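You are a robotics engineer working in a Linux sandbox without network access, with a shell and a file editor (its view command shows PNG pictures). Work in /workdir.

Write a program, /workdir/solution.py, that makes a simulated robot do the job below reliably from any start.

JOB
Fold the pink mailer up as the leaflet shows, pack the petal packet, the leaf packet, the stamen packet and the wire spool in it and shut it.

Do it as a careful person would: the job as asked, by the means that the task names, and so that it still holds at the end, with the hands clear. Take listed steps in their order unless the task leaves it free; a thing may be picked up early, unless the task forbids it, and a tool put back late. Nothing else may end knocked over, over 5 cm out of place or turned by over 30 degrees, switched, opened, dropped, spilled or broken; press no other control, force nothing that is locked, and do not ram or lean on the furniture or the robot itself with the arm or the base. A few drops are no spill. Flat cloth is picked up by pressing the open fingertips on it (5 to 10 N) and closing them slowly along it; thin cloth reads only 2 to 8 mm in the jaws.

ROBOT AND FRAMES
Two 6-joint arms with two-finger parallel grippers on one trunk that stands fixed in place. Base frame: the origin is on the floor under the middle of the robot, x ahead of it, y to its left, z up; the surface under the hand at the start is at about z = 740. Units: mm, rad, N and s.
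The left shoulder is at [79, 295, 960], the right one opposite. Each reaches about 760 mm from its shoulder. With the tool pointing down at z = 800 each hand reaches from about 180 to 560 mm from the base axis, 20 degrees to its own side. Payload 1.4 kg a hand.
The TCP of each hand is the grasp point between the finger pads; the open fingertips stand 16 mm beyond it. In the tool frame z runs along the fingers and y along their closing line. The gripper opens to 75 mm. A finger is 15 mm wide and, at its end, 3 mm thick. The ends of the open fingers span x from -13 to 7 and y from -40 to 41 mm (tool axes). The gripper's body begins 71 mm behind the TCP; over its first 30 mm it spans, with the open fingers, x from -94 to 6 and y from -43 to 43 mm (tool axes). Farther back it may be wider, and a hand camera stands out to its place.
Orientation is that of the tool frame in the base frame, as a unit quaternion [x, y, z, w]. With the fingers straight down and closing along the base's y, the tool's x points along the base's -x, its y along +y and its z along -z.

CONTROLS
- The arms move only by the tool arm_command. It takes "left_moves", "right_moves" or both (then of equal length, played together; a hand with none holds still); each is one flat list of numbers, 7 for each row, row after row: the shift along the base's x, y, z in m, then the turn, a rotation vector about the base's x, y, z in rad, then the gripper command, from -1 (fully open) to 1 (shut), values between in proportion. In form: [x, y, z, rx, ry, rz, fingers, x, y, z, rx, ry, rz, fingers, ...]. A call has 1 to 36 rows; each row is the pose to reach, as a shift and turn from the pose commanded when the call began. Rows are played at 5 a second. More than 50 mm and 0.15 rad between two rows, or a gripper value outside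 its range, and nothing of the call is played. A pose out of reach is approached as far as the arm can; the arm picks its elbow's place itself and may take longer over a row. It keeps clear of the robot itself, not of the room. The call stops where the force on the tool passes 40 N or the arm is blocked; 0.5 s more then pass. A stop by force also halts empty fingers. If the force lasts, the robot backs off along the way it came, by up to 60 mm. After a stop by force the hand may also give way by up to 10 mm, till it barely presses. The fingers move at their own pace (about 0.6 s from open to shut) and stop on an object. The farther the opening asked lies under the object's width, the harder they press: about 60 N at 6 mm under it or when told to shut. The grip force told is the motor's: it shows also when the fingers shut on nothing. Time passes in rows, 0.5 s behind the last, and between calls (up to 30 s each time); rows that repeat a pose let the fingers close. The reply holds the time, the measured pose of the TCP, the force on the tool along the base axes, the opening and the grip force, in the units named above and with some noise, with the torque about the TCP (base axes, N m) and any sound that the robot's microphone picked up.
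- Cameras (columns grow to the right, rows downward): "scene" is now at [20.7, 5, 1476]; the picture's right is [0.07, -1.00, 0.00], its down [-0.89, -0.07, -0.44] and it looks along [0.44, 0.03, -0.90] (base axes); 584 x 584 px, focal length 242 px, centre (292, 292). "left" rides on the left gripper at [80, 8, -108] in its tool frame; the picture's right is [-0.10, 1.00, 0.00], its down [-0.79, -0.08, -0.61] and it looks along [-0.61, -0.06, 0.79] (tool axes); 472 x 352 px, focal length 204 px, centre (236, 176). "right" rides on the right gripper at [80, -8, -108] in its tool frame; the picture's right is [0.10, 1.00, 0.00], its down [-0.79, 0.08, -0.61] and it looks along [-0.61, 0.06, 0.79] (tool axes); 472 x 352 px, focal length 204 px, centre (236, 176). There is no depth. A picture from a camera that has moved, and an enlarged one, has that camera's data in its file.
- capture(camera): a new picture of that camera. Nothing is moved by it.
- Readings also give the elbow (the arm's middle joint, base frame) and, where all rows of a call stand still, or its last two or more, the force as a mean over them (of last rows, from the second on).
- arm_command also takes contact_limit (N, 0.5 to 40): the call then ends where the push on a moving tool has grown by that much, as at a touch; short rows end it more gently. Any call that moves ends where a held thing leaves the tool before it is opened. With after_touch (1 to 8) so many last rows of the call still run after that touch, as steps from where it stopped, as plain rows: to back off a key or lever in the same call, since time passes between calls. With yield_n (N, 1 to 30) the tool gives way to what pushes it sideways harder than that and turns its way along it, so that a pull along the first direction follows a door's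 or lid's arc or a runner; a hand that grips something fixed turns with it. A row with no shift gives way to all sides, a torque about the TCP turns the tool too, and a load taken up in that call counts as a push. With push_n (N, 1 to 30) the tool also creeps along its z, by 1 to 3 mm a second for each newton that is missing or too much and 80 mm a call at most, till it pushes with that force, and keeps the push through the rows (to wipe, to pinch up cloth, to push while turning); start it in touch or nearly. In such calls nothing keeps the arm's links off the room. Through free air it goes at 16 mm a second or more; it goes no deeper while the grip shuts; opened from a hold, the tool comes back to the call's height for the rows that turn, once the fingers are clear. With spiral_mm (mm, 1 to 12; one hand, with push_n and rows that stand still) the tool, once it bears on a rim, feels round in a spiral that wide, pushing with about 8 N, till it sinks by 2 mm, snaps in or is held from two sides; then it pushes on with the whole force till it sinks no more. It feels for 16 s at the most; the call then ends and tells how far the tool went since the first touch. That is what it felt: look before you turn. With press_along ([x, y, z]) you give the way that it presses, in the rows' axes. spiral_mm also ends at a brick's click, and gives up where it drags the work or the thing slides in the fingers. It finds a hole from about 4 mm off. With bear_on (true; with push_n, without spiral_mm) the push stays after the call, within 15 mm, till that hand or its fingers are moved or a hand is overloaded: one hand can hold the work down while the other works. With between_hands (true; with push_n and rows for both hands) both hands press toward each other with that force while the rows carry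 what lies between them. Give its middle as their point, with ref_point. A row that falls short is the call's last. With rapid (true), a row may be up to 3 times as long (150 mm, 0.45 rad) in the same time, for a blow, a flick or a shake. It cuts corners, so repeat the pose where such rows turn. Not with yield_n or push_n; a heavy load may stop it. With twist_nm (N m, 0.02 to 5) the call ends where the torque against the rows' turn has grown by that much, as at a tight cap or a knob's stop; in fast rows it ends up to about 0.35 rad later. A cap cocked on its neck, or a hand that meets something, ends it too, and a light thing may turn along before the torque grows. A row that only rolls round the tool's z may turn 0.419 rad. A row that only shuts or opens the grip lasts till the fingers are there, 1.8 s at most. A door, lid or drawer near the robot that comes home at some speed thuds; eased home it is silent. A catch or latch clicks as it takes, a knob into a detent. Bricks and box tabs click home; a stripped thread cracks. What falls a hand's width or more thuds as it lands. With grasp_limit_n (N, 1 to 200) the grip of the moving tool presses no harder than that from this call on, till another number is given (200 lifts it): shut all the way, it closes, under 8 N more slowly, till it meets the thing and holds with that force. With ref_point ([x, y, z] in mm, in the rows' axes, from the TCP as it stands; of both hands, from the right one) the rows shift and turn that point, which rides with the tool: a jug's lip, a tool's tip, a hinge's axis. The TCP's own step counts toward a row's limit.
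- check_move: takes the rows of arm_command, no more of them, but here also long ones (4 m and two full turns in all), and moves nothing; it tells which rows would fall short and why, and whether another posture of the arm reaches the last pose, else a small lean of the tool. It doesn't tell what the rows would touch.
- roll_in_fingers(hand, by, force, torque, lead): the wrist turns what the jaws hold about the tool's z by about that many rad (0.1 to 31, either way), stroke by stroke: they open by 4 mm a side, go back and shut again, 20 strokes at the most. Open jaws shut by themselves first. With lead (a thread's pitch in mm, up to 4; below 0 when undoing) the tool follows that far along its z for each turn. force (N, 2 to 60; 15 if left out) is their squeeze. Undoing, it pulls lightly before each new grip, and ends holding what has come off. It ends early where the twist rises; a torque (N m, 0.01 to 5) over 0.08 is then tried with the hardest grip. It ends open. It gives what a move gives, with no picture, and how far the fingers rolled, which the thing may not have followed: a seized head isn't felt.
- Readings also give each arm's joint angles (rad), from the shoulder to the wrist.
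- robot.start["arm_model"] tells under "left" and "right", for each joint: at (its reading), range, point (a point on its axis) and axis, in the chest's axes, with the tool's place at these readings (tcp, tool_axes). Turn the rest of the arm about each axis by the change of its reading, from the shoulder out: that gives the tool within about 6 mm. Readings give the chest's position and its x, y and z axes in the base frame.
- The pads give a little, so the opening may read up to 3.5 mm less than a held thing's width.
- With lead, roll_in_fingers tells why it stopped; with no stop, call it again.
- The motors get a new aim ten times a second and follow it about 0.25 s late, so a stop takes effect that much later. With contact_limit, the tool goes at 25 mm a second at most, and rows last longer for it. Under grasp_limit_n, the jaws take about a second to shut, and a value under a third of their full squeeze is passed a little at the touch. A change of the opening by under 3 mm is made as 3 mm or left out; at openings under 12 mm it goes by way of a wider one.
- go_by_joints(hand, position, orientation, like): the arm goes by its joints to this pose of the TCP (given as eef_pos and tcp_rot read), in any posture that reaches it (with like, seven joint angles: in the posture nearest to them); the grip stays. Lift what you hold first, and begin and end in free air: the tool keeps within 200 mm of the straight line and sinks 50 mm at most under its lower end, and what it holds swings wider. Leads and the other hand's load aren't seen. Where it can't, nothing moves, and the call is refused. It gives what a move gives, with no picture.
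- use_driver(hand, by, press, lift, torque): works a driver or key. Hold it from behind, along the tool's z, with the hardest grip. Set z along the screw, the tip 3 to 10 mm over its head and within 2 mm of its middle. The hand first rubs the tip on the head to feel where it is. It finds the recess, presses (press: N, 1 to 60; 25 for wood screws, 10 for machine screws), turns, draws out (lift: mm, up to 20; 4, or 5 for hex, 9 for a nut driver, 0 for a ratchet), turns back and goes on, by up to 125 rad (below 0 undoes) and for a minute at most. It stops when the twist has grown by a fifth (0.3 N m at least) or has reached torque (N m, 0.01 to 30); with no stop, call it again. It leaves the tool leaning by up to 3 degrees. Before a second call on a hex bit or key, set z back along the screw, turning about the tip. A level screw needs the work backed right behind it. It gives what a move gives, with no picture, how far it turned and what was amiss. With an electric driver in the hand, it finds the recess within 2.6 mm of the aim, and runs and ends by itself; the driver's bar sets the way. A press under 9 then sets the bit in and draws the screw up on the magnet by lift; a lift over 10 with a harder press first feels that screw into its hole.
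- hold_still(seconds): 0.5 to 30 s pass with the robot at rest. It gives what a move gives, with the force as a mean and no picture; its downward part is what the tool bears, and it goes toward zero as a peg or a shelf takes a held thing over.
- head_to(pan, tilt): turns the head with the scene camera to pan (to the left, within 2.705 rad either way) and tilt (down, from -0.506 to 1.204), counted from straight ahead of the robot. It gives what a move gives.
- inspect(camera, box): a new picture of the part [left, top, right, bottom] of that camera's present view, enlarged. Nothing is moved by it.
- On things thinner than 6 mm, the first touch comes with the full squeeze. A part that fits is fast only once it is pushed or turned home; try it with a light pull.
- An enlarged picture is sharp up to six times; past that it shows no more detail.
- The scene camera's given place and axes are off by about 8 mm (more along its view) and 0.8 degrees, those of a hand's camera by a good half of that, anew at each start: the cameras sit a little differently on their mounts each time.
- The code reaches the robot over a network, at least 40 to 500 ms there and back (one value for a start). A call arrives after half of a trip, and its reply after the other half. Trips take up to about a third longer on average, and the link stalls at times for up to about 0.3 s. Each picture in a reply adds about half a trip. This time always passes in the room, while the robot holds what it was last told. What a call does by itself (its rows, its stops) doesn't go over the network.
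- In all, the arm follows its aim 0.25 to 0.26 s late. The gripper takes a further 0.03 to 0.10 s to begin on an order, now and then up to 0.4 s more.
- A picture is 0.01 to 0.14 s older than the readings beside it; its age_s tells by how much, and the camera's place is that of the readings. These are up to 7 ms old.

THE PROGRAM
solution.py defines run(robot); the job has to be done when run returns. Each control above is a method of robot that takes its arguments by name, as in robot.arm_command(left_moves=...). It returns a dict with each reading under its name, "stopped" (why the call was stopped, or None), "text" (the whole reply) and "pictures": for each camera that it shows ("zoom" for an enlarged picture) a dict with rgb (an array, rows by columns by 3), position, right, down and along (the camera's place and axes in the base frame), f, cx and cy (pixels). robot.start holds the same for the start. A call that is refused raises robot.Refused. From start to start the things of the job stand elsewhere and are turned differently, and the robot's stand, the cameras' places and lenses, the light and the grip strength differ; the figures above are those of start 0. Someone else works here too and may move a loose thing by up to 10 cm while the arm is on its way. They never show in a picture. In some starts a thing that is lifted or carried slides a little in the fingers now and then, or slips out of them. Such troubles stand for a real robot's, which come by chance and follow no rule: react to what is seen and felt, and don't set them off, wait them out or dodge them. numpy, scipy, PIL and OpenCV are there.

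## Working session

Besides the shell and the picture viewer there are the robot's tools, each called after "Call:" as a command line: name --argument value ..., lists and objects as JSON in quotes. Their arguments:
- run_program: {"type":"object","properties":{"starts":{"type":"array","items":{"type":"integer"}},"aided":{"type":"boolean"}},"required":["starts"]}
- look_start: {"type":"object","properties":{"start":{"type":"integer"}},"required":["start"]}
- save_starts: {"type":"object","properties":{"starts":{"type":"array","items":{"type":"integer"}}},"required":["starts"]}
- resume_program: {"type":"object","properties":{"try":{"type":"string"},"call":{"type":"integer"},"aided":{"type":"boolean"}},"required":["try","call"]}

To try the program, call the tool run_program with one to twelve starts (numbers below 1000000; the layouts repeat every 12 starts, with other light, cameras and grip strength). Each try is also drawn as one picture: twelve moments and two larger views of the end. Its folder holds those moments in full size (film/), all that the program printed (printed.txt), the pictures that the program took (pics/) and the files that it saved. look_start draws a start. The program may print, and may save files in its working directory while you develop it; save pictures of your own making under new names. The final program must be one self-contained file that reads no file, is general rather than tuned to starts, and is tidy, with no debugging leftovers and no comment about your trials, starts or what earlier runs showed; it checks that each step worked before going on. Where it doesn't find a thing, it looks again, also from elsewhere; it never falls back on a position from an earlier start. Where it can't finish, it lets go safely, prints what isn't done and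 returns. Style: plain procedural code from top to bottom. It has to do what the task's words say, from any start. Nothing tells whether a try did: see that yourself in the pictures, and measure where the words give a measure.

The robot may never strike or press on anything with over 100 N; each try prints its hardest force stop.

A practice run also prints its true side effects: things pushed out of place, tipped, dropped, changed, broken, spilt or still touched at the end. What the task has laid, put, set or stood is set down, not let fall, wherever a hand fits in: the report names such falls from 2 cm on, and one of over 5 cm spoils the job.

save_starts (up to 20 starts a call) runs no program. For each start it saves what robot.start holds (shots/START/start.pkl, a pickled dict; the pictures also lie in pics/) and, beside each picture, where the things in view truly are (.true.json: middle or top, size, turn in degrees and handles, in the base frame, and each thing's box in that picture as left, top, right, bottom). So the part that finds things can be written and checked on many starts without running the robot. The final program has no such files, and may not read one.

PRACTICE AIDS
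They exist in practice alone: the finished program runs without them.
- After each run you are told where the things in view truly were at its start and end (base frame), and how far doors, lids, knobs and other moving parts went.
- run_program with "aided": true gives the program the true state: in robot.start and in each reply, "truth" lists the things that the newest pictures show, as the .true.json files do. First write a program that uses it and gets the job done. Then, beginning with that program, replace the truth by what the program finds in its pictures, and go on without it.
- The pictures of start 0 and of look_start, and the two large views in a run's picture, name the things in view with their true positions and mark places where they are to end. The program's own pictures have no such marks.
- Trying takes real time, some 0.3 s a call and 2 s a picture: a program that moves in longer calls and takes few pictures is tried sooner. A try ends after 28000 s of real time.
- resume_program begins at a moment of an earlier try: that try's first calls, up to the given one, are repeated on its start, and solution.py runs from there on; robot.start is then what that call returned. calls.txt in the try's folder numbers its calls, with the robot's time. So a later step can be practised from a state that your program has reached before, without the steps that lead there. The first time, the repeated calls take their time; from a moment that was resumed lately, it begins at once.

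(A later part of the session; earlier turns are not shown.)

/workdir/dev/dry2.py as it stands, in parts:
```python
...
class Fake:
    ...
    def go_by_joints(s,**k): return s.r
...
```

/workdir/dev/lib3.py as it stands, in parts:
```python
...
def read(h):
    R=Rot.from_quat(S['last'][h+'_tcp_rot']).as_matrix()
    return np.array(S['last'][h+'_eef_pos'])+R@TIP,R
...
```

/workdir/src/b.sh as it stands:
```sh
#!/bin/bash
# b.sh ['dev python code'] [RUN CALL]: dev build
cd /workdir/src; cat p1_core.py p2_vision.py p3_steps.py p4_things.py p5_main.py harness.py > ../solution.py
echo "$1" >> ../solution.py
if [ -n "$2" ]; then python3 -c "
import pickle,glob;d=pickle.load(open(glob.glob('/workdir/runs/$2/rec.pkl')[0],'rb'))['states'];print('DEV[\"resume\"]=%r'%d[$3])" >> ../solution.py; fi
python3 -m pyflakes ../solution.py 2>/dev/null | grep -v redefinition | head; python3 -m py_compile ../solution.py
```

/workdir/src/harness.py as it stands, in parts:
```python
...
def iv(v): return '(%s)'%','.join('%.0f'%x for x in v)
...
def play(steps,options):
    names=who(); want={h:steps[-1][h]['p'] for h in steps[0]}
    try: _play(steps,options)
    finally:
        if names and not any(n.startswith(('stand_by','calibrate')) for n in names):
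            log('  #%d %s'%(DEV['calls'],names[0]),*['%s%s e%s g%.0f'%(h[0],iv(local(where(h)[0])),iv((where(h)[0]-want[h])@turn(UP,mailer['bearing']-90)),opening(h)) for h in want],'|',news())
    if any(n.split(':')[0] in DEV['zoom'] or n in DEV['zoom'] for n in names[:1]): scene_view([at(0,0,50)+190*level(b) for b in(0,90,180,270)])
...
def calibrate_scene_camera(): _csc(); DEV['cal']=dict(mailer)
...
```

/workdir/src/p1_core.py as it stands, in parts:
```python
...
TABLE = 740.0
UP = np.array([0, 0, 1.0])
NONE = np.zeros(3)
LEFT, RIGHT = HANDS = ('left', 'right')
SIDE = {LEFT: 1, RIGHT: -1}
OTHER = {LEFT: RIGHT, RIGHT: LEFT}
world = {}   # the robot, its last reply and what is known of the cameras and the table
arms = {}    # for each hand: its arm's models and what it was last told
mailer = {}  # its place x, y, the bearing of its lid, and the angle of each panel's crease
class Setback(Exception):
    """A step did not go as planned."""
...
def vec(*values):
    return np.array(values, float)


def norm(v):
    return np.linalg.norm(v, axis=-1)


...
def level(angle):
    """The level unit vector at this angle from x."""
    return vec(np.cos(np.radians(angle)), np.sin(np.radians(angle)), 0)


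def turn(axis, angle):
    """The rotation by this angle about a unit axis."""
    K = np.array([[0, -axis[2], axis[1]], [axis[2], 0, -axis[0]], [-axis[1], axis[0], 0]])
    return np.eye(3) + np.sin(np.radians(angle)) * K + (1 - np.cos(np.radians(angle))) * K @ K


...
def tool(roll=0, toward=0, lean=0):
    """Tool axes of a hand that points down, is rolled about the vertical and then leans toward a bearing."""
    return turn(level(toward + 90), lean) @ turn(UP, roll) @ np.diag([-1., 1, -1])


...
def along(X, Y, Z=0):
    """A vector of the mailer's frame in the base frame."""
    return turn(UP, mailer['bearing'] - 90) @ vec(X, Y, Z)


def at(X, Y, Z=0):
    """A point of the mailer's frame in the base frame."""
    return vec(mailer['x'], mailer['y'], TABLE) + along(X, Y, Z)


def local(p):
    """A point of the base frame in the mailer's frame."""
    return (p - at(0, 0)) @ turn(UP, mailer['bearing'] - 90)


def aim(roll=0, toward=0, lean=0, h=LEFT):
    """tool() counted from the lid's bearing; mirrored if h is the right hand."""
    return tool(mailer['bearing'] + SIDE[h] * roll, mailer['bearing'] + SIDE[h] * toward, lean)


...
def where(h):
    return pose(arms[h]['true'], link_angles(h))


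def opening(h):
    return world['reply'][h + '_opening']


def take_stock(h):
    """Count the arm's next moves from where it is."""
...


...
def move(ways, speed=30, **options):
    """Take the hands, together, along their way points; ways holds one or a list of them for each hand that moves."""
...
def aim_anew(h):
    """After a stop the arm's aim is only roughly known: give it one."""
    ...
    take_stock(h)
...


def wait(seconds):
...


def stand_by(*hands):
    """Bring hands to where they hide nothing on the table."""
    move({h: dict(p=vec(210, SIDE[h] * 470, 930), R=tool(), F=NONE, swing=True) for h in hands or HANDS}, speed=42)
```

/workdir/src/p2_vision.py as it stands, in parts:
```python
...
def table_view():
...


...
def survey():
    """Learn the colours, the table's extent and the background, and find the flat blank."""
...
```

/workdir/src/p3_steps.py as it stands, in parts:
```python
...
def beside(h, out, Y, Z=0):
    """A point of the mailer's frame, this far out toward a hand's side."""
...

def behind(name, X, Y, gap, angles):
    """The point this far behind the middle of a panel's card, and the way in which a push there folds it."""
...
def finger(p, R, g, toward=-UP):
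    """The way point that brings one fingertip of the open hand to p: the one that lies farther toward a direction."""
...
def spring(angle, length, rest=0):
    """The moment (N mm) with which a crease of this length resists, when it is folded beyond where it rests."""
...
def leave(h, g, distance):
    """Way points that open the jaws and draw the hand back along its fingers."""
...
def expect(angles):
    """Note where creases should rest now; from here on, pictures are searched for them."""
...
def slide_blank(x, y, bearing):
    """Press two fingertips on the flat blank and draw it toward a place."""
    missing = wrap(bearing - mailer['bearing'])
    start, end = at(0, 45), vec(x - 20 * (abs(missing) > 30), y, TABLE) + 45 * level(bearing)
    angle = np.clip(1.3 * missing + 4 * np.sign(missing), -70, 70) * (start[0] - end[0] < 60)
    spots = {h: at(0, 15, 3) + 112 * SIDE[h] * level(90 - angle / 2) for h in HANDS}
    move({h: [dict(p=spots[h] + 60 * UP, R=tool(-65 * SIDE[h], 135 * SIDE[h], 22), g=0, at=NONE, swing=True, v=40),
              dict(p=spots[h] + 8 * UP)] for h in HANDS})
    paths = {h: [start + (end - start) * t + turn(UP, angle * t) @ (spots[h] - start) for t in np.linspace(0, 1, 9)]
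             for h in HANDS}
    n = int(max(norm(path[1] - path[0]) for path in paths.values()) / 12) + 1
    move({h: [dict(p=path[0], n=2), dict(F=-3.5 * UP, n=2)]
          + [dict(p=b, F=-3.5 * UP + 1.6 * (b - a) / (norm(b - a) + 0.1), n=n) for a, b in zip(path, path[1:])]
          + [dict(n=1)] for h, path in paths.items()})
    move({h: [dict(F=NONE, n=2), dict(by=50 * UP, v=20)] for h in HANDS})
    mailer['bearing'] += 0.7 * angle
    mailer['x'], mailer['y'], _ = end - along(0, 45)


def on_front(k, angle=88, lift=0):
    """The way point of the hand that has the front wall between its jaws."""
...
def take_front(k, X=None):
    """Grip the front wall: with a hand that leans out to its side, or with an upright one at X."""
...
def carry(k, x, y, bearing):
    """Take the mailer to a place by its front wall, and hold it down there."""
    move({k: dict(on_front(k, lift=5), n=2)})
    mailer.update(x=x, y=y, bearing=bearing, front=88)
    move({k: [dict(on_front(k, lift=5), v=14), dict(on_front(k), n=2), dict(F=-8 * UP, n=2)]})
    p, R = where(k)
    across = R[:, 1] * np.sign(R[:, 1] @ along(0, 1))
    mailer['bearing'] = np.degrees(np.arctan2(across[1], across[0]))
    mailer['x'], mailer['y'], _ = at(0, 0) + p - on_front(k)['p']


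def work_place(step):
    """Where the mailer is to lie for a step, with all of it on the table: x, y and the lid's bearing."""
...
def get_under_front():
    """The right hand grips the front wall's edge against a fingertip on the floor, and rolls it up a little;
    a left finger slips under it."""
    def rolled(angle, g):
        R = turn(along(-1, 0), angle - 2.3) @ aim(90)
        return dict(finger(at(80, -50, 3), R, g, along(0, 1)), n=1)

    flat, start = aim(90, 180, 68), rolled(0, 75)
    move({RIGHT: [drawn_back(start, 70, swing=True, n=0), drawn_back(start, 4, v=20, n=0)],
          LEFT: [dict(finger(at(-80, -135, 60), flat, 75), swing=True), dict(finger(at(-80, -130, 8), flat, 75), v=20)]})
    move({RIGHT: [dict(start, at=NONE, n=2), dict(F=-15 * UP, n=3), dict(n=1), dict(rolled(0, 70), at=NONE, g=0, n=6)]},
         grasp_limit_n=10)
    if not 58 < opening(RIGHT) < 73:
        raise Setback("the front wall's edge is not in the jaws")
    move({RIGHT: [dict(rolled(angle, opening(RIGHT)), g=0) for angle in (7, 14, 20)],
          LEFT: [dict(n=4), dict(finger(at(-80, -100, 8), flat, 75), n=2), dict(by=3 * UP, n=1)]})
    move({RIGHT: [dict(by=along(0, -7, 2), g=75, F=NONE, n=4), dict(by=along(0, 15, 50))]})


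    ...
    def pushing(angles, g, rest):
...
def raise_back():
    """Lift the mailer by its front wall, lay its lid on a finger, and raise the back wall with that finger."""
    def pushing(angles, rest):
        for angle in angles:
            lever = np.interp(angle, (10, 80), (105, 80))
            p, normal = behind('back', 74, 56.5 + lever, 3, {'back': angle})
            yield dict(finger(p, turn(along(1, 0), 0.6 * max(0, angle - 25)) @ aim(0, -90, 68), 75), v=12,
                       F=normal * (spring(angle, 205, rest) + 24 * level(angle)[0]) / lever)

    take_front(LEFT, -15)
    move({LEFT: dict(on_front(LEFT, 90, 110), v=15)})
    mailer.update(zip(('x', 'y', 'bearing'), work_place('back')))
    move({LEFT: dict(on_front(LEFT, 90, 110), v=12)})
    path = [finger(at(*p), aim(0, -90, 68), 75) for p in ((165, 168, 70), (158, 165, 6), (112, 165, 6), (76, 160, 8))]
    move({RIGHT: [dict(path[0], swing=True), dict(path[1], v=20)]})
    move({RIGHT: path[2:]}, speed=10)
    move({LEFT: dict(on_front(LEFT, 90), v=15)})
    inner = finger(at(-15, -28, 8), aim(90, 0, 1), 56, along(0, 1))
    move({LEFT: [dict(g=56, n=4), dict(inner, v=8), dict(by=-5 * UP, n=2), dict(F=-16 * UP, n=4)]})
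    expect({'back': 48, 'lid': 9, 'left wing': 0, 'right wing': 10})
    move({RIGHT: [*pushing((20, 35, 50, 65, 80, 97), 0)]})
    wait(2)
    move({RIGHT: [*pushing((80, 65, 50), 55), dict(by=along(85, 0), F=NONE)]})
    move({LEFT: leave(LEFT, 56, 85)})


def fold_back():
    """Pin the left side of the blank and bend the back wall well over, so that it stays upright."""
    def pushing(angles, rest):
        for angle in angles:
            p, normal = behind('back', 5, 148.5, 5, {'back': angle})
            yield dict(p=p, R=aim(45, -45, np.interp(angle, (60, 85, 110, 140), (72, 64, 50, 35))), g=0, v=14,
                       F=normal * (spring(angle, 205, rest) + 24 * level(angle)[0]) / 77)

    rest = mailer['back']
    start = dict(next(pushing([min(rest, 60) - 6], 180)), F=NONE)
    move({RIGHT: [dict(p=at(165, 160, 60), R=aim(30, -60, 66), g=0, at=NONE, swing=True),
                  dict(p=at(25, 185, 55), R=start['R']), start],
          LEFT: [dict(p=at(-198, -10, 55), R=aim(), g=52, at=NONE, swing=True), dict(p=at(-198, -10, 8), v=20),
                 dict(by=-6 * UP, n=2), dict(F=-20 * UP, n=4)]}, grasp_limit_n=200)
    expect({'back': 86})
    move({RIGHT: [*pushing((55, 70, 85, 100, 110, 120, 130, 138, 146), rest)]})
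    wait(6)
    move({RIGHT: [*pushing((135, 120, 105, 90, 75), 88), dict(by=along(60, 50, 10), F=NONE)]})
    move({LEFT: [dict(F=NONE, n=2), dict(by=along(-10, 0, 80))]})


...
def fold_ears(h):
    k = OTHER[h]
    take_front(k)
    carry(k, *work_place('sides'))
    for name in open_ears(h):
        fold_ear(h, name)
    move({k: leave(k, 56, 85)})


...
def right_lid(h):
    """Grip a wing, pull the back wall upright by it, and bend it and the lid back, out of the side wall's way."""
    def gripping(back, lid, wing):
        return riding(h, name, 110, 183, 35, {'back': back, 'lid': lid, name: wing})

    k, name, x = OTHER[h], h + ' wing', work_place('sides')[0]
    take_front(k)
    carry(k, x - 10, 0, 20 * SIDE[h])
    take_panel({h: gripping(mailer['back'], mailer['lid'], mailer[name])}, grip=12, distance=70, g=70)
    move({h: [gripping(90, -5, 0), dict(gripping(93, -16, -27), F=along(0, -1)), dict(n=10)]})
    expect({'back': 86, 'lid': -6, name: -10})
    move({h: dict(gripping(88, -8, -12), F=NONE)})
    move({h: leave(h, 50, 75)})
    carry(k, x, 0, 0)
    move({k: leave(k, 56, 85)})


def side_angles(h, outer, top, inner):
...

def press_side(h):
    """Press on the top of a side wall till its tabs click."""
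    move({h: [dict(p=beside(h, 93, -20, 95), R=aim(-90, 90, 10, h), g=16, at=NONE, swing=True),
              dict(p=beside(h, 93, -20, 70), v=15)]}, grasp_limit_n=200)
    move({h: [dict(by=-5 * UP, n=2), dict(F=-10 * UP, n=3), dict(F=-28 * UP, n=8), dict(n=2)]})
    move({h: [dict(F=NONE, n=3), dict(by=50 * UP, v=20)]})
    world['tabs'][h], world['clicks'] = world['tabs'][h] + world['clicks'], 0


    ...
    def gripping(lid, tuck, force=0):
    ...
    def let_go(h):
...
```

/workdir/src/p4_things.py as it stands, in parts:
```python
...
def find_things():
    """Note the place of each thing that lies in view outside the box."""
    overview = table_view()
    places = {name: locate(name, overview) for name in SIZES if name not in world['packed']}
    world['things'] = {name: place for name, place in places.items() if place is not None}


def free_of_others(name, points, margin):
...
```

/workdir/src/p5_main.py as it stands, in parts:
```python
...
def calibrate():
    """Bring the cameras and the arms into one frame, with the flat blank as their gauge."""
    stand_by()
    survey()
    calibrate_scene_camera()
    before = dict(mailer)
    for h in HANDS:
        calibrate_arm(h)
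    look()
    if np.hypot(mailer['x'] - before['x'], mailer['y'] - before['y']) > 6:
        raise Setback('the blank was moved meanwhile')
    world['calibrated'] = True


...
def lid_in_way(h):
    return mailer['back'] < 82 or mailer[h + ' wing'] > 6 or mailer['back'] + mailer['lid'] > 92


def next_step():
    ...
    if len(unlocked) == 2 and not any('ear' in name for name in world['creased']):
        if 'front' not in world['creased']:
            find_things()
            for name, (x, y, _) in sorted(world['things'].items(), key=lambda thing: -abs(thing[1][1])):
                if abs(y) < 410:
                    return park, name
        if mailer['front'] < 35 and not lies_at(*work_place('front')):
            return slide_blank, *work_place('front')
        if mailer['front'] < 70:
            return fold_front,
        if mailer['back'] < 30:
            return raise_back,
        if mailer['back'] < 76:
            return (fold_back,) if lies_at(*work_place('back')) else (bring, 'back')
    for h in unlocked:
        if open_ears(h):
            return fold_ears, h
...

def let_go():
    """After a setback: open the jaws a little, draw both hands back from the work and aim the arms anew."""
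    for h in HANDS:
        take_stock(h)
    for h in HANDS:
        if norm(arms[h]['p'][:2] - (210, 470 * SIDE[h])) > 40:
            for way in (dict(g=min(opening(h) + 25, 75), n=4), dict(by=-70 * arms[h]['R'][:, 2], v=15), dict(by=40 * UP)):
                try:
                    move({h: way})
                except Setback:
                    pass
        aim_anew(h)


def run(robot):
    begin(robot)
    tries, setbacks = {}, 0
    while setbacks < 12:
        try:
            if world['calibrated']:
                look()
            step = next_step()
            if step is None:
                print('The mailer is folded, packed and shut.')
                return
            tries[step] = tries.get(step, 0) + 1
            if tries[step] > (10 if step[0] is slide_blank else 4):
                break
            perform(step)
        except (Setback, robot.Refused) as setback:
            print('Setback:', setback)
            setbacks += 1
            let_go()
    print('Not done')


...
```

```bash
cd /workdir/src; python3 - <<'E'
import re
def sub(f,a,b):
    s=open(f).read(); assert s.count(a)==1,(f,a,s.count(a)); open(f,'w').write(s.replace(a,b))
# D stand by
sub('p1_core.py','''def stand_by(*hands):
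    """Bring hands to where they hide nothing on the table."""
    move({h: dict(p=vec(210, SIDE[h] * 470, 930), R=tool(), F=NONE, swing=True) for h in hands or HANDS}, speed=42)
''','''def stand_by(*hands, x=330, y=380):
    """Bring hands to where they do not hide the mailer."""
    move({h: dict(p=vec(x, SIDE[h] * y, 930), R=tool(), F=NONE, swing=True) for h in hands or HANDS}, speed=42)


def clear_view():
    """Bring the hands to where they hide nothing on the table."""
    stand_by(x=210, y=470)
''')
sub('p4_things.py','''    overview = table_view()
    places =''','''    clear_view()
    overview = table_view()
    places =''')
sub('p4_things.py','''if place is not None}
''','''if place is not None}
    stand_by()
''')
sub('p5_main.py','''    stand_by()
    survey()
    calibrate_scene_camera()
''','''    clear_view()
    survey()
    calibrate_scene_camera()
''')
sub('p5_main.py',open('p5_main.py').read().split('def let_go():')[1].split('def run(')[0],'''
    """After a setback: open the jaws a little, draw both hands back from the work and aim the arms anew."""
    for h in HANDS:
        take_stock(h)
    for h in HANDS:
        try:
            if arms[h]['p'][2] < TABLE + 170:
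                move({h: dict(g=min(opening(h) + 25, 75), n=4)})
                move({h: dict(by=-70 * arms[h]['R'][:, 2] + 15 * UP, v=15)})
        except Setback:
            pass
    for h in HANDS:
        try:
            aim_anew(h)
            move({h: dict(by=np.clip(TABLE + 150 - arms[h]['p'][2], 0, 50) * UP)})
            stand_by(h)
        except Setback:
            world['reply'] = world['robot'].go_by_joints(hand=h, position=[330, 380 * SIDE[h], 950],
                                                         orientation=[0, 1, 0, 0], like=[0.3 * SIDE[h], 0.2, 0, 1.7, 1.2, 1.57, 0])
            take_stock(h)


''')
# E slide
sub('p3_steps.py',"R=tool(-65 * SIDE[h], 135 * SIDE[h], 22)","R=tool(-60 * SIDE[h], 120 * SIDE[h], 22)")
# B
sub('p3_steps.py','''    move({RIGHT: [dict(start, at=NONE, n=2), dict(F=-15 * UP, n=3), dict(n=1), dict(rolled(0, 70), at=NONE, g=0, n=6)]},
         grasp_limit_n=10)
    if not 58 < opening(RIGHT) < 73:
        raise Setback("the front wall's edge is not in the jaws")
    move({RIGHT: [dict(rolled(angle, opening(RIGHT)), g=0) for angle in (7, 14, 20)],
          LEFT: [dict(n=4), dict(finger(at(-80, -100, 8), flat, 75), n=2), dict(by=3 * UP, n=1)]})
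    move({RIGHT: [dict(by=along(0, -7, 2), g=75, F=NONE, n=4), dict(by=along(0, 15, 50))]})
''','''    shutting = [dict(rolled(0, 69), g=0, at=share * start['at'], n=2) for share in (0.2, 0.3, 0.45, 0.6, 0.7)]
    move({RIGHT: [dict(start, at=0.2 * start['at'], n=2), dict(F=-15 * UP, n=5), *shutting]}, grasp_limit_n=10)
    if 58 < opening(RIGHT) < 73:
        move({RIGHT: [dict(rolled(angle, opening(RIGHT)), g=0) for angle in (7, 14, 20)],
              LEFT: [dict(n=4), dict(finger(at(-80, -100, 8), flat, 75), n=2), dict(by=3 * UP, n=1)]})
    if not 56 < opening(RIGHT) < 73:
        raise Setback("the front wall's edge is not in the jaws")
    move({RIGHT: [dict(by=along(0, -7, 2), g=75, F=NONE, n=4), dict(by=along(0, 15, 50))]})
''')
# C
sub('p3_steps.py','''    move({k: [dict(on_front(k, lift=5), v=14), dict(on_front(k), n=2), dict(F=-8 * UP, n=2)]})
    p, R = where(k)
''','''    move({k: [dict(on_front(k, lift=5), v=14), dict(on_front(k), n=2), dict(F=-8 * UP, n=2)]})
    feel_place(k)


def feel_place(k):
    """Take the mailer's place from that of the hand on its front wall."""
    p, R = where(k)
''')
sub('p3_steps.py','''    move({LEFT: dict(on_front(LEFT, 90), v=15)})
''','''    move({LEFT: [dict(on_front(LEFT, 90, 15), F=along(0, 0.7), v=15), dict(on_front(LEFT, 90), n=3), dict(n=2)]})
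    feel_place(LEFT)
''')
sub('p3_steps.py','''    move({RIGHT: [*pushing((20, 35, 50, 65, 80, 97), 0)]})
    wait(2)
    move({RIGHT: [*pushing((80, 65, 50), 55), dict(by=along(85, 0), F=NONE)]})
''','''    move({RIGHT: [*pushing((20, 35, 50, 65, 80, 95, 108), 0)]})
    wait(5)
    move({RIGHT: [*pushing((90, 75, 62), 65), dict(by=along(85, 0), F=NONE)]})
''')
sub('p3_steps.py',"expect({'back': 48, 'lid': 9,","expect({'back': 56, 'lid': 5,")
# A
sub('p3_steps.py','''    def pushing(angles, rest):
        for angle in angles:
            p, normal = behind('back', 5, 148.5, 5, {'back': angle})
            yield dict(p=p, R=aim(45, -45, np.interp(angle, (60, 85, 110, 140), (72, 64, 50, 35))), g=0, v=14,
                       F=normal * (spring(angle, 205, rest) + 24 * level(angle)[0]) / 77)

    rest = mailer['back']
    start = dict(next(pushing([min(rest, 60) - 6], 180)), F=NONE)
''','''    def pushing(lever, angles, rest):
        for angle in angles:
            p, normal = behind('back', 5, 56.5 + lever, 5, {'back': angle})
            yield dict(p=p, R=aim(45, -45, np.interp(angle, (60, 85, 110, 140), (72, 64, 50, 35))), g=0, v=12,
                       F=normal * 1.2 * (spring(angle, 205, rest) + 24 * level(angle)[0]) / lever)

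    rest = mailer['back']
    start = dict(next(pushing(92, [min(rest, 60) - 6], 180)), F=NONE)
''')
sub('p3_steps.py','''    move({RIGHT: [*pushing((55, 70, 85, 100, 110, 120, 130, 138, 146), rest)]})
    wait(6)
    move({RIGHT: [*pushing((135, 120, 105, 90, 75), 88), dict(by=along(60, 50, 10), F=NONE)]})
''','''    move({RIGHT: [*pushing(92, (55, 70, 85, 100, 110, 120, 130, 138), rest)]})
    wait(2)
    move({RIGHT: [*pushing(92, (120, 105, 90, 70), 80), *pushing(56, [64], 80)]})
    move({RIGHT: [*pushing(56, (85, 100, 115, 130, 140, 150, 160), 70)]})
    wait(4)
    move({RIGHT: [dict(F=1.6 * arms[RIGHT]['F'], n=4)]})
    wait(8)
    move({RIGHT: [*pushing(56, (140, 120, 105, 90, 75), 92), dict(by=along(60, 50, 30), F=NONE)]})
''')
sub('p3_steps.py',"""grip=12, distance=70, g=70)
    move({h: [gripping(90, -5, 0), dict(gripping(93, -16, -27), F=along(0, -1)), dict(n=10)]})""","""grip=40, distance=70, g=70)
    move({h: [gripping(90, -5, 0), dict(gripping(93, -16, -27), F=along(0, -2)), dict(n=10)]})""")
sub('p5_main.py',"return mailer['back'] < 82 or mailer[h + ' wing'] > 6","return mailer['back'] < 79 or mailer[h + ' wing'] > 6")
sub('p5_main.py',"if mailer['front'] < 70:","if mailer['front'] < (70 if 'back' not in world['creased'] else 50):")
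# side wall: check and recovery
s=open('p3_steps.py').read()
a=s.index("    k = OTHER[h]\n    take_front(k)\n    carry(k, *work_place('sides'))\n    start = pushing(38"); b=s.index("def press_side")
s=s[:a]+'''    def astride(outer):
        p, normal = behind(h + ' outer', -147 * SIDE[h], -8, 4, {h + ' outer': outer})
        R = turn(along(0, -SIDE[h]), min(90 - outer, 38)) @ aim(0, 180, 35, h)
        return dict(finger(p, R, 52, -normal), F=normal * spring(outer, 115, rest) / 49, v=10)

    k, rest = OTHER[h], mailer[h + ' outer']
    if mailer[h + ' top'] + mailer[h + ' inner'] < 50:
        way = [pushing(*stage) for stage in (
            (38, 0, 0, 52, 38, 0), (55, 0, 0, 52, 32, 0.3), (72, 0, 0, 52, 22, 0.6), (90, 0, 0, 52, 12, 1),
            (90, 25, 15, 52, 5, 2), (90, 45, 30, 52, 0, 2), (90, 60, 45, 52, 0, 2))]
        approach = along(-45 * SIDE[h], 0, 10)
    else:
        way = [astride(outer) for outer in np.linspace(rest - 8, 92, 5)]
        approach = -60 * way[0]['R'][:, 2]
    take_front(k)
    carry(k, *work_place('sides'))
    move({h: [dict(way[0], by=approach, swing=True, v=30), dict(way[0], v=15)], k: dict(F=-12 * UP, n=3)},
         grasp_limit_n=200)
    expect(side_angles(h, 50, 40, 60))
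    world['clicks'] = world['tabs'][h] = 0
    move({h: way[1:]})
    move({h: [pushing(90, top, inner, g, 0, 2) for top, inner, g in ((75, 50, 52), (80, 60, 44), (80, 75, 34), (80, 86, 26))]})
    move({h: [dict(p=beside(h, 95, -8, 30), g=18, F=NONE, at=NONE, n=2), dict(by=4 * UP, g=0, n=3), dict(n=8)]},
         grasp_limit_n=40)
    down = opening(h) < 14
    if down:
        move({h: [dict(g=15, n=2), dict(g=0, n=7), dict(by=-8 * UP, F=-16 * UP, n=8), dict(n=3)]}, grasp_limit_n=9)
        expect(side_angles(h, 90, 81, 99))
    move({h: leave(h, 40, 70)})
    move({k: leave(k, 56, 85)})
    if down:
        stand_by(k)
        press_side(h)


'''+s[b:]
open('p3_steps.py','w').write(s)
sub('harness.py',"""'%s%s e%s g%.0f'%(h[0],iv(local(where(h)[0])),iv((where(h)[0]-want[h])@turn(UP,mailer['bearing']-90)),opening(h))""","""'%s%s e%s g%.0f f%.0f'%(h[0],iv(local(where(h)[0])),iv((where(h)[0]-want[h])@turn(UP,mailer['bearing']-90)),opening(h),norm(world['reply'][h+'_wrist_force']))""")
sub('harness.py',"n.startswith(('stand_by','calibrate'))","n.startswith(('stand_by','calibrate','clear_view'))")
E
cd ..; for s in 0 6 8; do echo == $s; python3 dev/dry2.py $s fold_back raise_back slide_blank fold_side 2>&1 | cut -c1-250 | tail -32; done | head -90
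```

```text
== 0
calibrate t=4 n=2 
park petal packet t=25 n=10 [46  0  0] [365. 440.  -0.] 
park stamen packet t=44 n=18 [ 30 180  15] [ 365. -440. -180.] 
park wire spool t=63 n=26 [40. 89. 15.] [ 470. -440.  -59.] 
park leaf packet t=82 n=34 [ 36 180  15] [ 470.  440. -180.] 
slide_blank t=97 n=39 
slide_blank t=111 n=44 
fold_front t=155 n=56 
raise_back t=205 n=69 {'raise_back:21 r plate': 21}
fold_back t=249 n=78 
fold_ears right t=302 n=91 {'l UNREACH take_panel:2': (6, 0, 0)}
fold_ears left t=354 n=104 
right_lid right t=393 n=118 
raise_side right t=430 n=130 
fold_side right t=486 n=147 {'fold_side:33 r plate': 20}
right_lid left t=525 n=161 
raise_side left t=562 n=173 
fold_side left t=619 n=190 {'fold_side:33 l plate': 20}
pack petal packet t=644 n=199 
pack leaf packet t=671 n=208 
pack stamen packet t=696 n=217 
pack wire spool t=720 n=225 
fold_tuck t=766 n=239 
fold_wings t=811 n=250 
shut_lid t=845 n=258 
The mailer is folded, packed and shut.
== 6
calibrate t=4 n=2 
park stamen packet t=25 n=10 [30  0  0] [ 370. -440.    0.] 
park wire spool t=44 n=18 [ 40. 147.  15.] [ 475. -440. -117.] 
park leaf packet t=64 n=26 [36  0 15] [370. 440.  -0.] 
park petal packet t=86 n=34 [46  0 15] [475. 440.   0.] 
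slide_blank t=100 n=39 
slide_blank t=116 n=44 
slide_blank t=129 n=49 
fold_front t=174 n=61 
raise_back t=223 n=74 
fold_back t=268 n=83 
fold_ears right t=321 n=96 {'l UNREACH take_panel:2': (6, 0, 0)}
fold_ears left t=372 n=109 
right_lid right t=411 n=123 
raise_side right t=449 n=135 
fold_side right t=505 n=152 
right_lid left t=544 n=166 
raise_side left t=581 n=178 
fold_side left t=637 n=195 
pack petal packet t=663 n=204 
pack leaf packet t=690 n=213 
pack stamen packet t=715 n=222 
pack wire spool t=739 n=230 
fold_tuck t=785 n=244 
fold_wings t=830 n=255 
shut_lid t=864 n=263 
The mailer is folded, packed and shut.
== 8
calibrate t=4 n=2 
park petal packet t=25 n=10 [46  0 15] [365. 440.   0.] 
park leaf packet t=48 n=18 [ 36   0 -24] [470. 440. -50.] 
slide_blank t=64 n=23 
fold_front t=108 n=35 
raise_back t=157 n=48 {'raise_back:21 r plate': 21}
fold_back t=201 n=57 
fold_ears right t=255 n=70 {'l UNREACH take_panel:2': (6, 0, 0)}
fold_ears left t=306 n=83 
right_lid right t=345 n=97 
raise_side right t=382 n=109 
fold_side right t=439 n=126 {'fold_side:33 r plate': 20}
right_lid left t=477 n=140 
raise_side left t=515 n=152 
fold_side left t=571 n=169 {'fold_side:33 l plate': 20}
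pack petal packet t=597 n=178 
pack leaf packet t=624 n=187 
pack stamen packet t=649 n=196 
park wire spool t=667 n=204 [  40. -158.  -24.] [ 365. -440.  188.] 
pack wire spool t=692 n=213 
fold_tuck t=738 n=227 
fold_wings t=783 n=238 
shut_lid t=817 n=246 
The mailer is folded, packed and shut.
```

```bash
cd /workdir; sed -i 's/(20, 35, 50, 65, 80, 95, 108)/(20, 35, 50, 65, 80, 95, 105)/' src/p3_steps.py; for s in 1 2 3 4 5 7 9 10 11; do python3 dev/dry2.py $s slide_blank 2>&1 | grep -E "\{|Setback|Not|Error" | grep -v "take_panel:2': (6" | cut -c1-200 | sed "s/^/$s /"; done; src/b.sh "DEV['zoom']=('fold_side',)"
```

```text
(no output)
```

Call:
run_program --starts '[0,3,6,8]' --aided true

```text
start 0: the program ran to its end; ended at 425 s after 220 calls; force stops 0; side effects: none; picture: runs/043_start0/film.png
truly, at the start (base frame, mm): pink mailer middle [365.0, 81.0, 741.0], turned -89.0 degrees; petal packet middle [385.0, 404.0, 749.0], turned -99.0 degrees; pink mailer inside top [369.0, 81.0, 743.0], turned -89.0 degrees; leaf packet middle [489.0, 312.0, 748.0], turned 140.0 degrees; stamen packet middle [276.0, -341.0, 748.0], turned 123.0 degrees; wire spool middle [445.0, -329.0, 748.0], turned -89.0 degrees; pink mailer left outer wall middle [362.0, 211.0, 741.0], turned to -0.0 degrees (shut 90.0, open 0.0); pink mailer left wall top middle [361.0, 246.0, 741.0], turned to 0.0 degrees (shut 90.0, open 0.0); pink mailer left front ear middle [276.0, 199.0, 741.0], turned to -0.0 degrees (shut 90.0, open 0.0); pink mailer left inner wall middle [361.0, 280.0, 741.0], turned to 0.0 degrees (shut 90.0, open 0.0); pink mailer left back ear middle [449.0, 203.0, 741.0], turned to 0.0 degrees (shut 90.0, open 0.0); pink mailer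 right front ear middle [282.0, -41.0, 741.0], turned to -0.0 degrees (shut 90.0, open 0.0); pink mailer front wall middle [278.0, 79.0, 741.0], turned to 0.0 degrees (shut 90.0, open 0.0); pink mailer right wall top middle [369.0, -84.0, 741.0], turned to 0.0 degrees (shut 90.0, open 0.0); pink mailer right outer wall middle [368.0, -49.0, 741.0], turned to -0.0 degrees (shut 90.0, open 0.0); pink mailer right inner wall middle [370.0, -118.0, 741.0], turned to 0.0 degrees (shut 90.0, open 0.0)
truly, at the end (base frame, mm): pink mailer middle [368.0, 48.0, 742.0], turned -151.0 degrees; petal packet middle [353.0, 444.0, 749.0], turned 179.0 degrees; pink mailer inside top [370.0, 45.0, 743.0], turned -151.0 degrees; leaf packet middle [457.0, 450.0, 748.0], turned -179.0 degrees; stamen packet middle [352.0, -436.0, 748.0], turned -180.0 degrees; wire spool middle [455.0, -438.0, 748.0], turned -60.0 degrees; pink mailer right lid wing middle [357.0, -158.0, 742.0], turned to 0.1 degrees (shut 90.0, open 0.0); pink mailer left front ear middle [430.0, 182.0, 743.0], turned to 0.1 degrees (shut 90.0, open 0.0); pink mailer front wall middle [325.0, 124.0, 743.0], turned to 3.7 degrees (shut 90.0, open 0.0); pink mailer tuck flap middle [494.0, -176.0, 742.0], turned to 0.0 degrees (shut 90.0, open 0.0); pink mailer right back ear middle [306.0, -86.0, 742.0], turned to 0.2 degrees (shut 90.0, open 0.0); pink mailer lid middle [453.0, -104.0, 742.0], turned to 0.1 degrees (shut 90.0, open 0.0); pink mailer left outer wall middle [481.0, 112.0, 742.0], turned to 0.0 degrees (shut 90.0, open 0.0); pink mailer left wall top middle [512.0, 129.0, 742.0], turned to 0.0 degrees (shut 90.0, open 0.0); pink mailer left inner wall middle [541.0, 146.0, 742.0], turned to 0.0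 degrees (shut 90.0, open 0.0); pink mailer right front ear middle [221.0, 65.0, 743.0], turned to 0.1 degrees (shut 90.0, open 0.0)
truly, parts that move: pink mailer left outer wall turns from 90 (shut) to 0 (open) degrees: -0 at the start, -0 to 0.1 on the way, 0 at the end; pink mailer left wall top turns from 90 (shut) to 0 (open) degrees: 0 at the start, 0 to 0.1 on the way, 0 at the end; pink mailer left front ear turns from 90 (shut) to 0 (open) degrees: -0 at the start, -0 to 0.1 on the way, 0.1 at the end; pink mailer left inner wall turns from 90 (shut) to 0 (open) degrees: 0 at the start, 0 to 0 on the way, 0 at the end; pink mailer left back ear turns from 90 (shut) to 0 (open) degrees: 0 at the start, 0 to 0.1 on the way, 0.1 at the end; pink mailer right front ear turns from 90 (shut) to 0 (open) degrees: -0 at the start, -0 to 0.1 on the way, 0.1 at the end; pink mailer front wall turns from 90 (shut) to 0 (open) degrees: 0 at the start, 0 to 3.7 on the way, 3.7 at the end; pink mailer right wall top turns from 90 (shut) to 0 (open) degrees: 0 at the start, 0 to 0.3 on the way, 0.1 at the end
Setback: the front wall's edge is not in the jaws
Setback: the front wall's edge is not in the jaws
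Setback: the front wall's edge is not in the jaws
Setback: a move fell short
Not done

start 3: the program ran to its end; ended at 566 s after 289 calls; force stops 0; side effects: none; picture: runs/043_start3/film.png
truly, at the start (base frame, mm): pink mailer middle [392.0, 37.0, 741.0], turned 115.0 degrees; petal packet middle [334.0, 346.0, 749.0], turned 26.0 degrees; pink mailer inside top [388.0, 35.0, 743.0], turned 115.0 degrees; leaf packet middle [482.0, 262.0, 748.0], turned 82.0 degrees; stamen packet middle [596.0, -251.0, 748.0], turned -68.0 degrees; wire spool middle [393.0, -253.0, 748.0], turned 167.0 degrees; pink mailer left back ear middle [365.0, -108.0, 741.0], turned to 0.0 degrees (shut 90.0, open 0.0); pink mailer left lid wing middle [281.0, -137.0, 741.0], turned to 0.0 degrees (shut 90.0, open 0.0); pink mailer back wall middle [312.0, 0.0, 741.0], turned to -0.0 degrees (shut 90.0, open 0.0); pink mailer lid middle [234.0, -37.0, 741.0], turned to -0.0 degrees (shut 90.0, open 0.0); pink mailer left outer wall middle [447.0, -81.0, 741.0], turned to -0.0 degrees (shut 90.0, open 0.0); pink mailer right outer wall middle [337.0, 155.0, 741.0], turned to -0.0 degrees (shut 90.0, open 0.0); pink mailer right wall top middle [322.0, 186.0, 741.0], turned to 0.0 degrees (shut 90.0, open 0.0); pink mailer right back ear middle [263.0, 109.0, 741.0], turned to 0.0 degrees (shut 90.0, open 0.0); pink mailer left wall top middle [462.0, -112.0, 741.0], turned to 0.0 degrees (shut 90.0, open 0.0); pink mailer right inner wall middle [307.0, 217.0, 741.0], turned to 0.0 degrees (shut 90.0, open 0.0)
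truly, at the end (base frame, mm): pink mailer middle [381.0, 64.0, 742.0], turned -152.0 degrees; petal packet middle [358.0, 451.0, 749.0], turned 1.0 degrees; pink mailer inside top [383.0, 60.0, 743.0], turned -152.0 degrees; leaf packet middle [462.0, 454.0, 748.0], turned 1.0 degrees; stamen packet middle [363.0, -434.0, 748.0], turned -179.0 degrees; wire spool middle [475.0, -432.0, 748.0], turned -163.0 degrees; pink mailer left front ear middle [446.0, 197.0, 744.0], turned to 0.3 degrees (shut 90.0, open 0.0); pink mailer right lid wing middle [368.0, -143.0, 742.0], turned to 0.2 degrees (shut 90.0, open 0.0); pink mailer front wall middle [340.0, 141.0, 744.0], turned to 4.2 degrees (shut 90.0, open 0.0); pink mailer tuck flap middle [504.0, -163.0, 742.0], turned to 0.2 degrees (shut 90.0, open 0.0); pink mailer right back ear middle [317.0, -70.0, 742.0], turned to 0.2 degrees (shut 90.0, open 0.0); pink mailer lid middle [464.0, -90.0, 741.0], turned to 0.0 degrees (shut 90.0, open 0.0); pink mailer left outer wall middle [496.0, 125.0, 742.0], turned to 0.0 degrees (shut 90.0, open 0.0); pink mailer left wall top middle [526.0, 142.0, 742.0], turned to 0.0 degrees (shut 90.0, open 0.0); pink mailer right front ear middle [235.0, 83.0, 744.0], turned to 0.1 degrees (shut 90.0, open 0.0); pink mailer left inner wall middle [557.0, 158.0, 742.0], turned to 0.0 degrees (shut 90.0, open 0.0)
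truly, parts that move: pink mailer left back ear turns from 90 (shut) to 0 (open) degrees: 0 at the start, 0 to 0.2 on the way, 0.2 at the end; pink mailer left lid wing turns from 90 (shut) to 0 (open) degrees: 0 at the start, 0 to 0.2 on the way, 0.2 at the end; pink mailer back wall turns from 90 (shut) to 0 (open) degrees: -0 at the start, -0.8 to -0 on the way, -0 at the end; pink mailer lid turns from 90 (shut) to 0 (open) degrees: -0 at the start, -0 to 0.5 on the way, 0 at the end; pink mailer left outer wall turns from 90 (shut) to 0 (open) degrees: -0 at the start, -0 to 0.1 on the way, 0 at the end; pink mailer right outer wall turns from 90 (shut) to 0 (open) degrees: -0 at the start, -0 to 0.5 on the way, 0.1 at the end; pink mailer right wall top turns from 90 (shut) to 0 (open) degrees: 0 at the start, 0 to 0.2 on the way, 0.1 at the end; pink mailer right back ear turns from 90 (shut) to 0 (open) degrees: 0 at the start, 0 to 0.2 on the way, 0.2 at the end
Setback: the front wall's edge is not in the jaws
Setback: the front wall's edge is not in the jaws
Setback: the front wall's edge is not in the jaws
Setback: the front wall's edge is not in the jaws
Not done

start 6: the program ran to its end; ended at 1088 s after 432 calls; force stops 0; side effects: none; picture: runs/043_start6/film.png
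truly, at the start (base frame, mm): pink mailer middle [472.0, -49.0, 741.0], turned -109.0 degrees; petal packet middle [362.0, 204.0, 749.0], turned 80.0 degrees; pink mailer inside top [476.0, -50.0, 743.0], turned -109.0 degrees; leaf packet middle [599.0, 268.0, 748.0], turned -51.0 degrees; stamen packet middle [490.0, -348.0, 748.0], turned 105.0 degrees; wire spool middle [378.0, -328.0, 748.0], turned -147.0 degrees; pink mailer right front ear middle [351.0, -134.0, 741.0], turned to -0.0 degrees (shut 90.0, open 0.0); pink mailer right outer wall middle [429.0, -172.0, 741.0], turned to -0.0 degrees (shut 90.0, open 0.0); pink mailer right wall top middle [418.0, -205.0, 741.0], turned to 0.0 degrees (shut 90.0, open 0.0); pink mailer right inner wall middle [406.0, -237.0, 741.0], turned to 0.0 degrees (shut 90.0, open 0.0); pink mailer left front ear middle [430.0, 93.0, 741.0], turned to -0.0 degrees (shut 90.0, open 0.0); pink mailer front wall middle [389.0, -20.0, 741.0], turned to 0.0 degrees (shut 90.0, open 0.0); pink mailer right back ear middle [514.0, -191.0, 741.0], turned to 0.0 degrees (shut 90.0, open 0.0); pink mailer left outer wall middle [515.0, 74.0, 741.0], turned to -0.0 degrees (shut 90.0, open 0.0); pink mailer back wall middle [555.0, -78.0, 741.0], turned to -0.0 degrees (shut 90.0, open 0.0); pink mailer left wall top middle [527.0, 106.0, 741.0], turned to 0.0 degrees (shut 90.0, open 0.0)
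truly, at the end (base frame, mm): pink mailer middle [427.0, 10.0, 741.0], turned -89.0 degrees; petal packet middle [475.0, 453.0, 749.0], turned 1.0 degrees; pink mailer inside top [431.0, 10.0, 743.0], turned -89.0 degrees; leaf packet middle [370.0, 451.0, 748.0], turned 0.0 degrees; stamen packet middle [374.0, -431.0, 748.0], turned 1.0 degrees; wire spool middle [483.0, -431.0, 748.0], turned -121.0 degrees; pink mailer left inner wall middle [426.0, 150.0, 788.0], turned to 63.0 degrees (shut 90.0, open 0.0); pink mailer left wall top middle [426.0, 170.0, 762.0], turned to 53.3 degrees (shut 90.0, open 0.0); pink mailer left lid wing middle [484.0, 121.0, 860.0], turned to -0.2 degrees (shut 90.0, open 0.0); pink mailer right lid wing middle [490.0, -99.0, 860.0], turned to -10.9 degrees (shut 90.0, open 0.0); pink mailer right wall top middle [428.0, -85.0, 805.0], turned to 79.7 degrees (shut 90.0, open 0.0); pink mailer left outer wall middle [426.0, 139.0, 750.0], turned to 16.3 degrees (shut 90.0, open 0.0); pink mailer left front ear middle [394.0, 107.0, 772.0], turned to 85.9 degrees (shut 90.0, open 0.0); pink mailer right outer wall middle [428.0, -88.0, 773.0], turned to 89.6 degrees (shut 90.0, open 0.0); pink mailer right inner wall middle [428.0, -81.0, 775.0], turned to 99.6 degrees (shut 90.0, open 0.0); pink mailer left back ear middle [458.0, 109.0, 772.0], turned to 82.6 degrees (shut 90.0, open 0.0)
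truly, parts that move: pink mailer right front ear turns from 90 (shut) to 0 (open) degrees: -0 at the start, -0 to 152 on the way, 89.5 at the end; pink mailer right outer wall turns from 90 (shut) to 0 (open) degrees: -0 at the start, -0 to 90.3 on the way, 89.6 at the end; pink mailer right wall top turns from 90 (shut) to 0 (open) degrees: 0 at the start, 0 to 88.4 on the way, 79.7 at the end; pink mailer right inner wall turns from 90 (shut) to 0 (open) degrees: 0 at the start, 0 to 109.1 on the way, 99.6 at the end; pink mailer left front ear turns from 90 (shut) to 0 (open) degrees: -0 at the start, -0 to 148.2 on the way, 85.9 at the end; pink mailer front wall turns from 90 (shut) to 0 (open) degrees: 0 at the start, 0 to 131.4 on the way, 89.5 at the end; pink mailer right back ear turns from 90 (shut) to 0 (open) degrees: 0 at the start, -55.2 to 147.6 on the way, 89.5 at the end; pink mailer left outer wall turns from 90 (shut) to 0 (open) degrees: -0 at the start, -0.2 to 90.4 on the way, 16.3 at the end
Setback: the leaf packet could not be gripped
Setback: stopped in row 20 (left hand): the arm was blocked; the commanded pose is now the measured one
Setback: stopped in row 8 (left hand): the held thing left the tool; the commanded pose is now the measured one
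Not done

start 8: the program ran to its end; ended at 295 s after 173 calls; force stops 0; side effects: none; picture: runs/043_start8/film.png
truly, at the start (base frame, mm): pink mailer middle [336.0, -20.0, 741.0], turned -173.0 degrees; petal packet middle [299.0, 227.0, 749.0], turned -92.0 degrees; pink mailer inside top [337.0, -24.0, 743.0], turned -173.0 degrees; leaf packet middle [505.0, 178.0, 748.0], turned -134.0 degrees; stamen packet middle [447.0, -442.0, 748.0], turned -155.0 degrees; wire spool middle [223.0, -444.0, 748.0], turned 158.0 degrees; pink mailer lid middle [357.0, -193.0, 741.0], turned to -0.0 degrees (shut 90.0, open 0.0); pink mailer tuck flap middle [367.0, -275.0, 741.0], turned to -0.0 degrees (shut 90.0, open 0.0); pink mailer right lid wing middle [248.0, -207.0, 741.0], turned to 0.0 degrees (shut 90.0, open 0.0); pink mailer back wall middle [347.0, -108.0, 741.0], turned to -0.0 degrees (shut 90.0, open 0.0); pink mailer right back ear middle [227.0, -121.0, 741.0], turned to 0.0 degrees (shut 90.0, open 0.0); pink mailer right front ear middle [207.0, 52.0, 741.0], turned to -0.0 degrees (shut 90.0, open 0.0); pink mailer front wall middle [326.0, 67.0, 741.0], turned to 0.0 degrees (shut 90.0, open 0.0); pink mailer left lid wing middle [467.0, -180.0, 741.0], turned to 0.0 degrees (shut 90.0, open 0.0); pink mailer right outer wall middle [207.0, -36.0, 741.0], turned to -0.0 degrees (shut 90.0, open 0.0); pink mailer right wall top middle [172.0, -40.0, 741.0], turned to -0.0 degrees (shut 90.0, open 0.0)
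truly, at the end (base frame, mm): pink mailer middle [386.0, 50.0, 742.0], turned -151.0 degrees; petal packet middle [359.0, 447.0, 749.0], turned -179.0 degrees; pink mailer inside top [388.0, 46.0, 743.0], turned -151.0 degrees; leaf packet middle [464.0, 453.0, 748.0], turned -179.0 degrees; stamen packet middle [447.0, -442.0, 748.0], turned -155.0 degrees; wire spool middle [223.0, -444.0, 748.0], turned 158.0 degrees; pink mailer right lid wing middle [376.0, -157.0, 742.0], turned to 0.3 degrees (shut 90.0, open 0.0); pink mailer left front ear middle [449.0, 184.0, 744.0], turned to 0.2 degrees (shut 90.0, open 0.0); pink mailer tuck flap middle [512.0, -174.0, 742.0], turned to 0.0 degrees (shut 90.0, open 0.0); pink mailer front wall middle [343.0, 126.0, 744.0], turned to 5.5 degrees (shut 90.0, open 0.0); pink mailer right back ear middle [324.0, -84.0, 742.0], turned to 0.2 degrees (shut 90.0, open 0.0); pink mailer lid middle [472.0, -102.0, 742.0], turned to 0.0 degrees (shut 90.0, open 0.0); pink mailer left outer wall middle [500.0, 114.0, 742.0], turned to 0.0 degrees (shut 90.0, open 0.0); pink mailer left wall top middle [530.0, 131.0, 742.0], turned to 0.0 degrees (shut 90.0, open 0.0); pink mailer left inner wall middle [560.0, 147.0, 742.0], turned to 0.0 degrees (shut 90.0, open 0.0); pink mailer right front ear middle [239.0, 67.0, 744.0], turned to 0.2 degrees (shut 90.0, open 0.0)
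truly, parts that move: pink mailer lid turns from 90 (shut) to 0 (open) degrees: -0 at the start, -0 to 0.7 on the way, 0 at the end; pink mailer tuck flap turns from 90 (shut) to 0 (open) degrees: -0 at the start, -0 to -0 on the way, 0 at the end; pink mailer right lid wing turns from 90 (shut) to 0 (open) degrees: 0 at the start, 0 to 0.3 on the way, 0.3 at the end; pink mailer back wall turns from 90 (shut) to 0 (open) degrees: -0 at the start, -1.1 to -0 on the way, -0.1 at the end; pink mailer right back ear turns from 90 (shut) to 0 (open) degrees: 0 at the start, 0 to 0.2 on the way, 0.2 at the end; pink mailer right front ear turns from 90 (shut) to 0 (open) degrees: -0 at the start, -0 to 0.2 on the way, 0.2 at the end; pink mailer front wall turns from 90 (shut) to 0 (open) degrees: 0 at the start, 0 to 5.5 on the way, 5.5 at the end; pink mailer left lid wing turns from 90 (shut) to 0 (open) degrees: 0 at the start, 0 to 0.2 on the way, 0.2 at the end
Setback: the front wall's edge is not in the jaws
Setback: the front wall's edge is not in the jaws
Setback: the front wall's edge is not in the jaws
Setback: the front wall's edge is not in the jaws
Not done
```

```bash
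cd /workdir; for s in 0 3 8 6; do echo == $s; grep -E "get_under_front:(1|2)[0-9]|NOTE" runs/043_start$s/log.txt | head -8 | cut -c1-130; grep -E "^LOOK|STEP slide" runs/043_start$s/log.txt | awk '/slide/{f=1} f' | grep LOOK | head -6 | cut -d' ' -f4-6 | tr '\n' ';'; echo; done
```

```text
== 0
  #163 get_under_front:11 r(79,-87,2) e(-1,-2,-0) g66 f13 | 
  #164 get_under_front:13 r(77,-81,10) e(-3,1,-3) g45 f10 l(-75,-87,44) e(5,-1,-2) g75 f4 | F=4
  #178 get_under_front:11 r(79,-87,2) e(-1,-3,1) g68 f13 | 
  #179 get_under_front:13 r(78,-81,11) e(-2,2,-2) g47 f10 l(-74,-87,41) e(6,-1,-5) g75 f3 | y=35 b=-58
  #193 get_under_front:11 r(84,-87,2) e(4,-2,0) g69 f12 | y=42
  #194 get_under_front:13 r(82,-77,9) e(2,6,-4) g42 f10 l(-75,-86,43) e(5,-1,-3) g75 f4 | 
  NOTE 208 ["right hand out of reach, approached as far as the arm can: row 5 (row 5: the arm would meet the robot's body; short b
  #208 get_under_front:11 r(81,-89,-3) e(1,-4,-4) g75 f10 | 
x=373 y=46 b=-33;x=388 y=40 b=-54;F=2 x=384 y=42;F=1 x=381 y=43;F=6 x=378 y=47;F=2 x=378 y=46;
== 3
  #226 get_under_front:11 r(83,-88,1) e(3,-4,-0) g67 f15 | 
  #227 get_under_front:13 r(81,-82,12) e(1,-0,-2) g48 f11 l(-77,-86,43) e(3,-0,-3) g75 f4 | F=4
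  #241 get_under_front:11 r(82,-88,2) e(2,-4,0) g66 f14 | 
  #242 get_under_front:13 r(80,-77,8) e(0,4,-5) g31 f10 l(-78,-86,45) e(2,0,-1) g75 f3 | 
  #261 get_under_front:11 r(80,-88,1) e(0,-4,-0) g66 f15 | 
  #262 get_under_front:13 r(79,-81,10) e(-1,1,-3) g42 f10 l(-78,-86,44) e(2,-0,-2) g75 f4 | 
  #276 get_under_front:11 r(82,-89,1) e(2,-4,-0) g67 f14 | 
  #277 get_under_front:13 r(80,-81,10) e(0,1,-3) g44 f11 l(-78,-85,44) e(2,1,-2) g75 f3 | 
x=412 y=55 b=-121;x=426 y=62 b=-97;x=427 y=55 b=-84;x=427 y=47 b=-75;x=420 y=45 b=-70;x=412 y=44 b=-66;
== 8
  #110 get_under_front:11 r(78,-87,4) e(-2,-2,2) g70 f16 | 
  #111 get_under_front:13 r(76,-80,13) e(-4,4,-1) g49 f13 l(-77,-86,44) e(3,0,-2) g75 f4 | y=35
  #125 get_under_front:11 r(80,-88,4) e(-0,-3,2) g69 f15 | 
  #126 get_under_front:13 r(76,-80,12) e(-4,3,-1) g47 f14 l(-78,-85,46) e(2,1,0) g75 f4 | F=4
  #140 get_under_front:11 r(79,-87,4) e(-1,-3,2) g69 f16 | y=45
  #141 get_under_front:13 r(76,-81,13) e(-4,2,-1) g51 f11 l(-79,-85,46) e(1,1,-0) g75 f4 | y=41 b=-66
  #160 get_under_front:11 r(79,-87,3) e(-1,-2,2) g69 f15 | y=45
  #161 get_under_front:13 r(76,-81,13) e(-4,2,-0) g51 f12 l(-75,-87,43) e(5,-1,-2) g75 f3 | y=39 b=-61
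x=389 y=33 b=-63;F=3 x=384 y=41;F=3 x=383 y=43;F=4 x=381 y=46;F=2 x=384 y=43;F=6 x=381 y=44;
== 6
  #203 get_under_front:11 r(78,-87,2) e(-2,-3,0) g64 f13 | 
  #204 get_under_front:13 r(77,-86,13) e(-3,-6,0) g60 f13 l(-79,-87,44) e(1,-1,-2) g75 f3 | F=20
  #205 get_under_front:17 r(82,-75,63) e(2,-3,-2) g75 f3 | F=8 x=436 y=36
  NOTE 329 ['heard: click, click']
  NOTE 358 ['stopped in row 20 (left hand): the arm was blocked; the commanded pose is now the measured one']
  NOTE 381 ['stopped in row 8 (left hand): the held thing left the tool; the commanded pose is now the measured one']
x=428 y=-7 b=-20;x=420 y=23 b=-46;x=428 y=35 b=-53;x=433 y=39 b=-56;F=77 x=437 y=35;F=77 K=49 lid=3;
```

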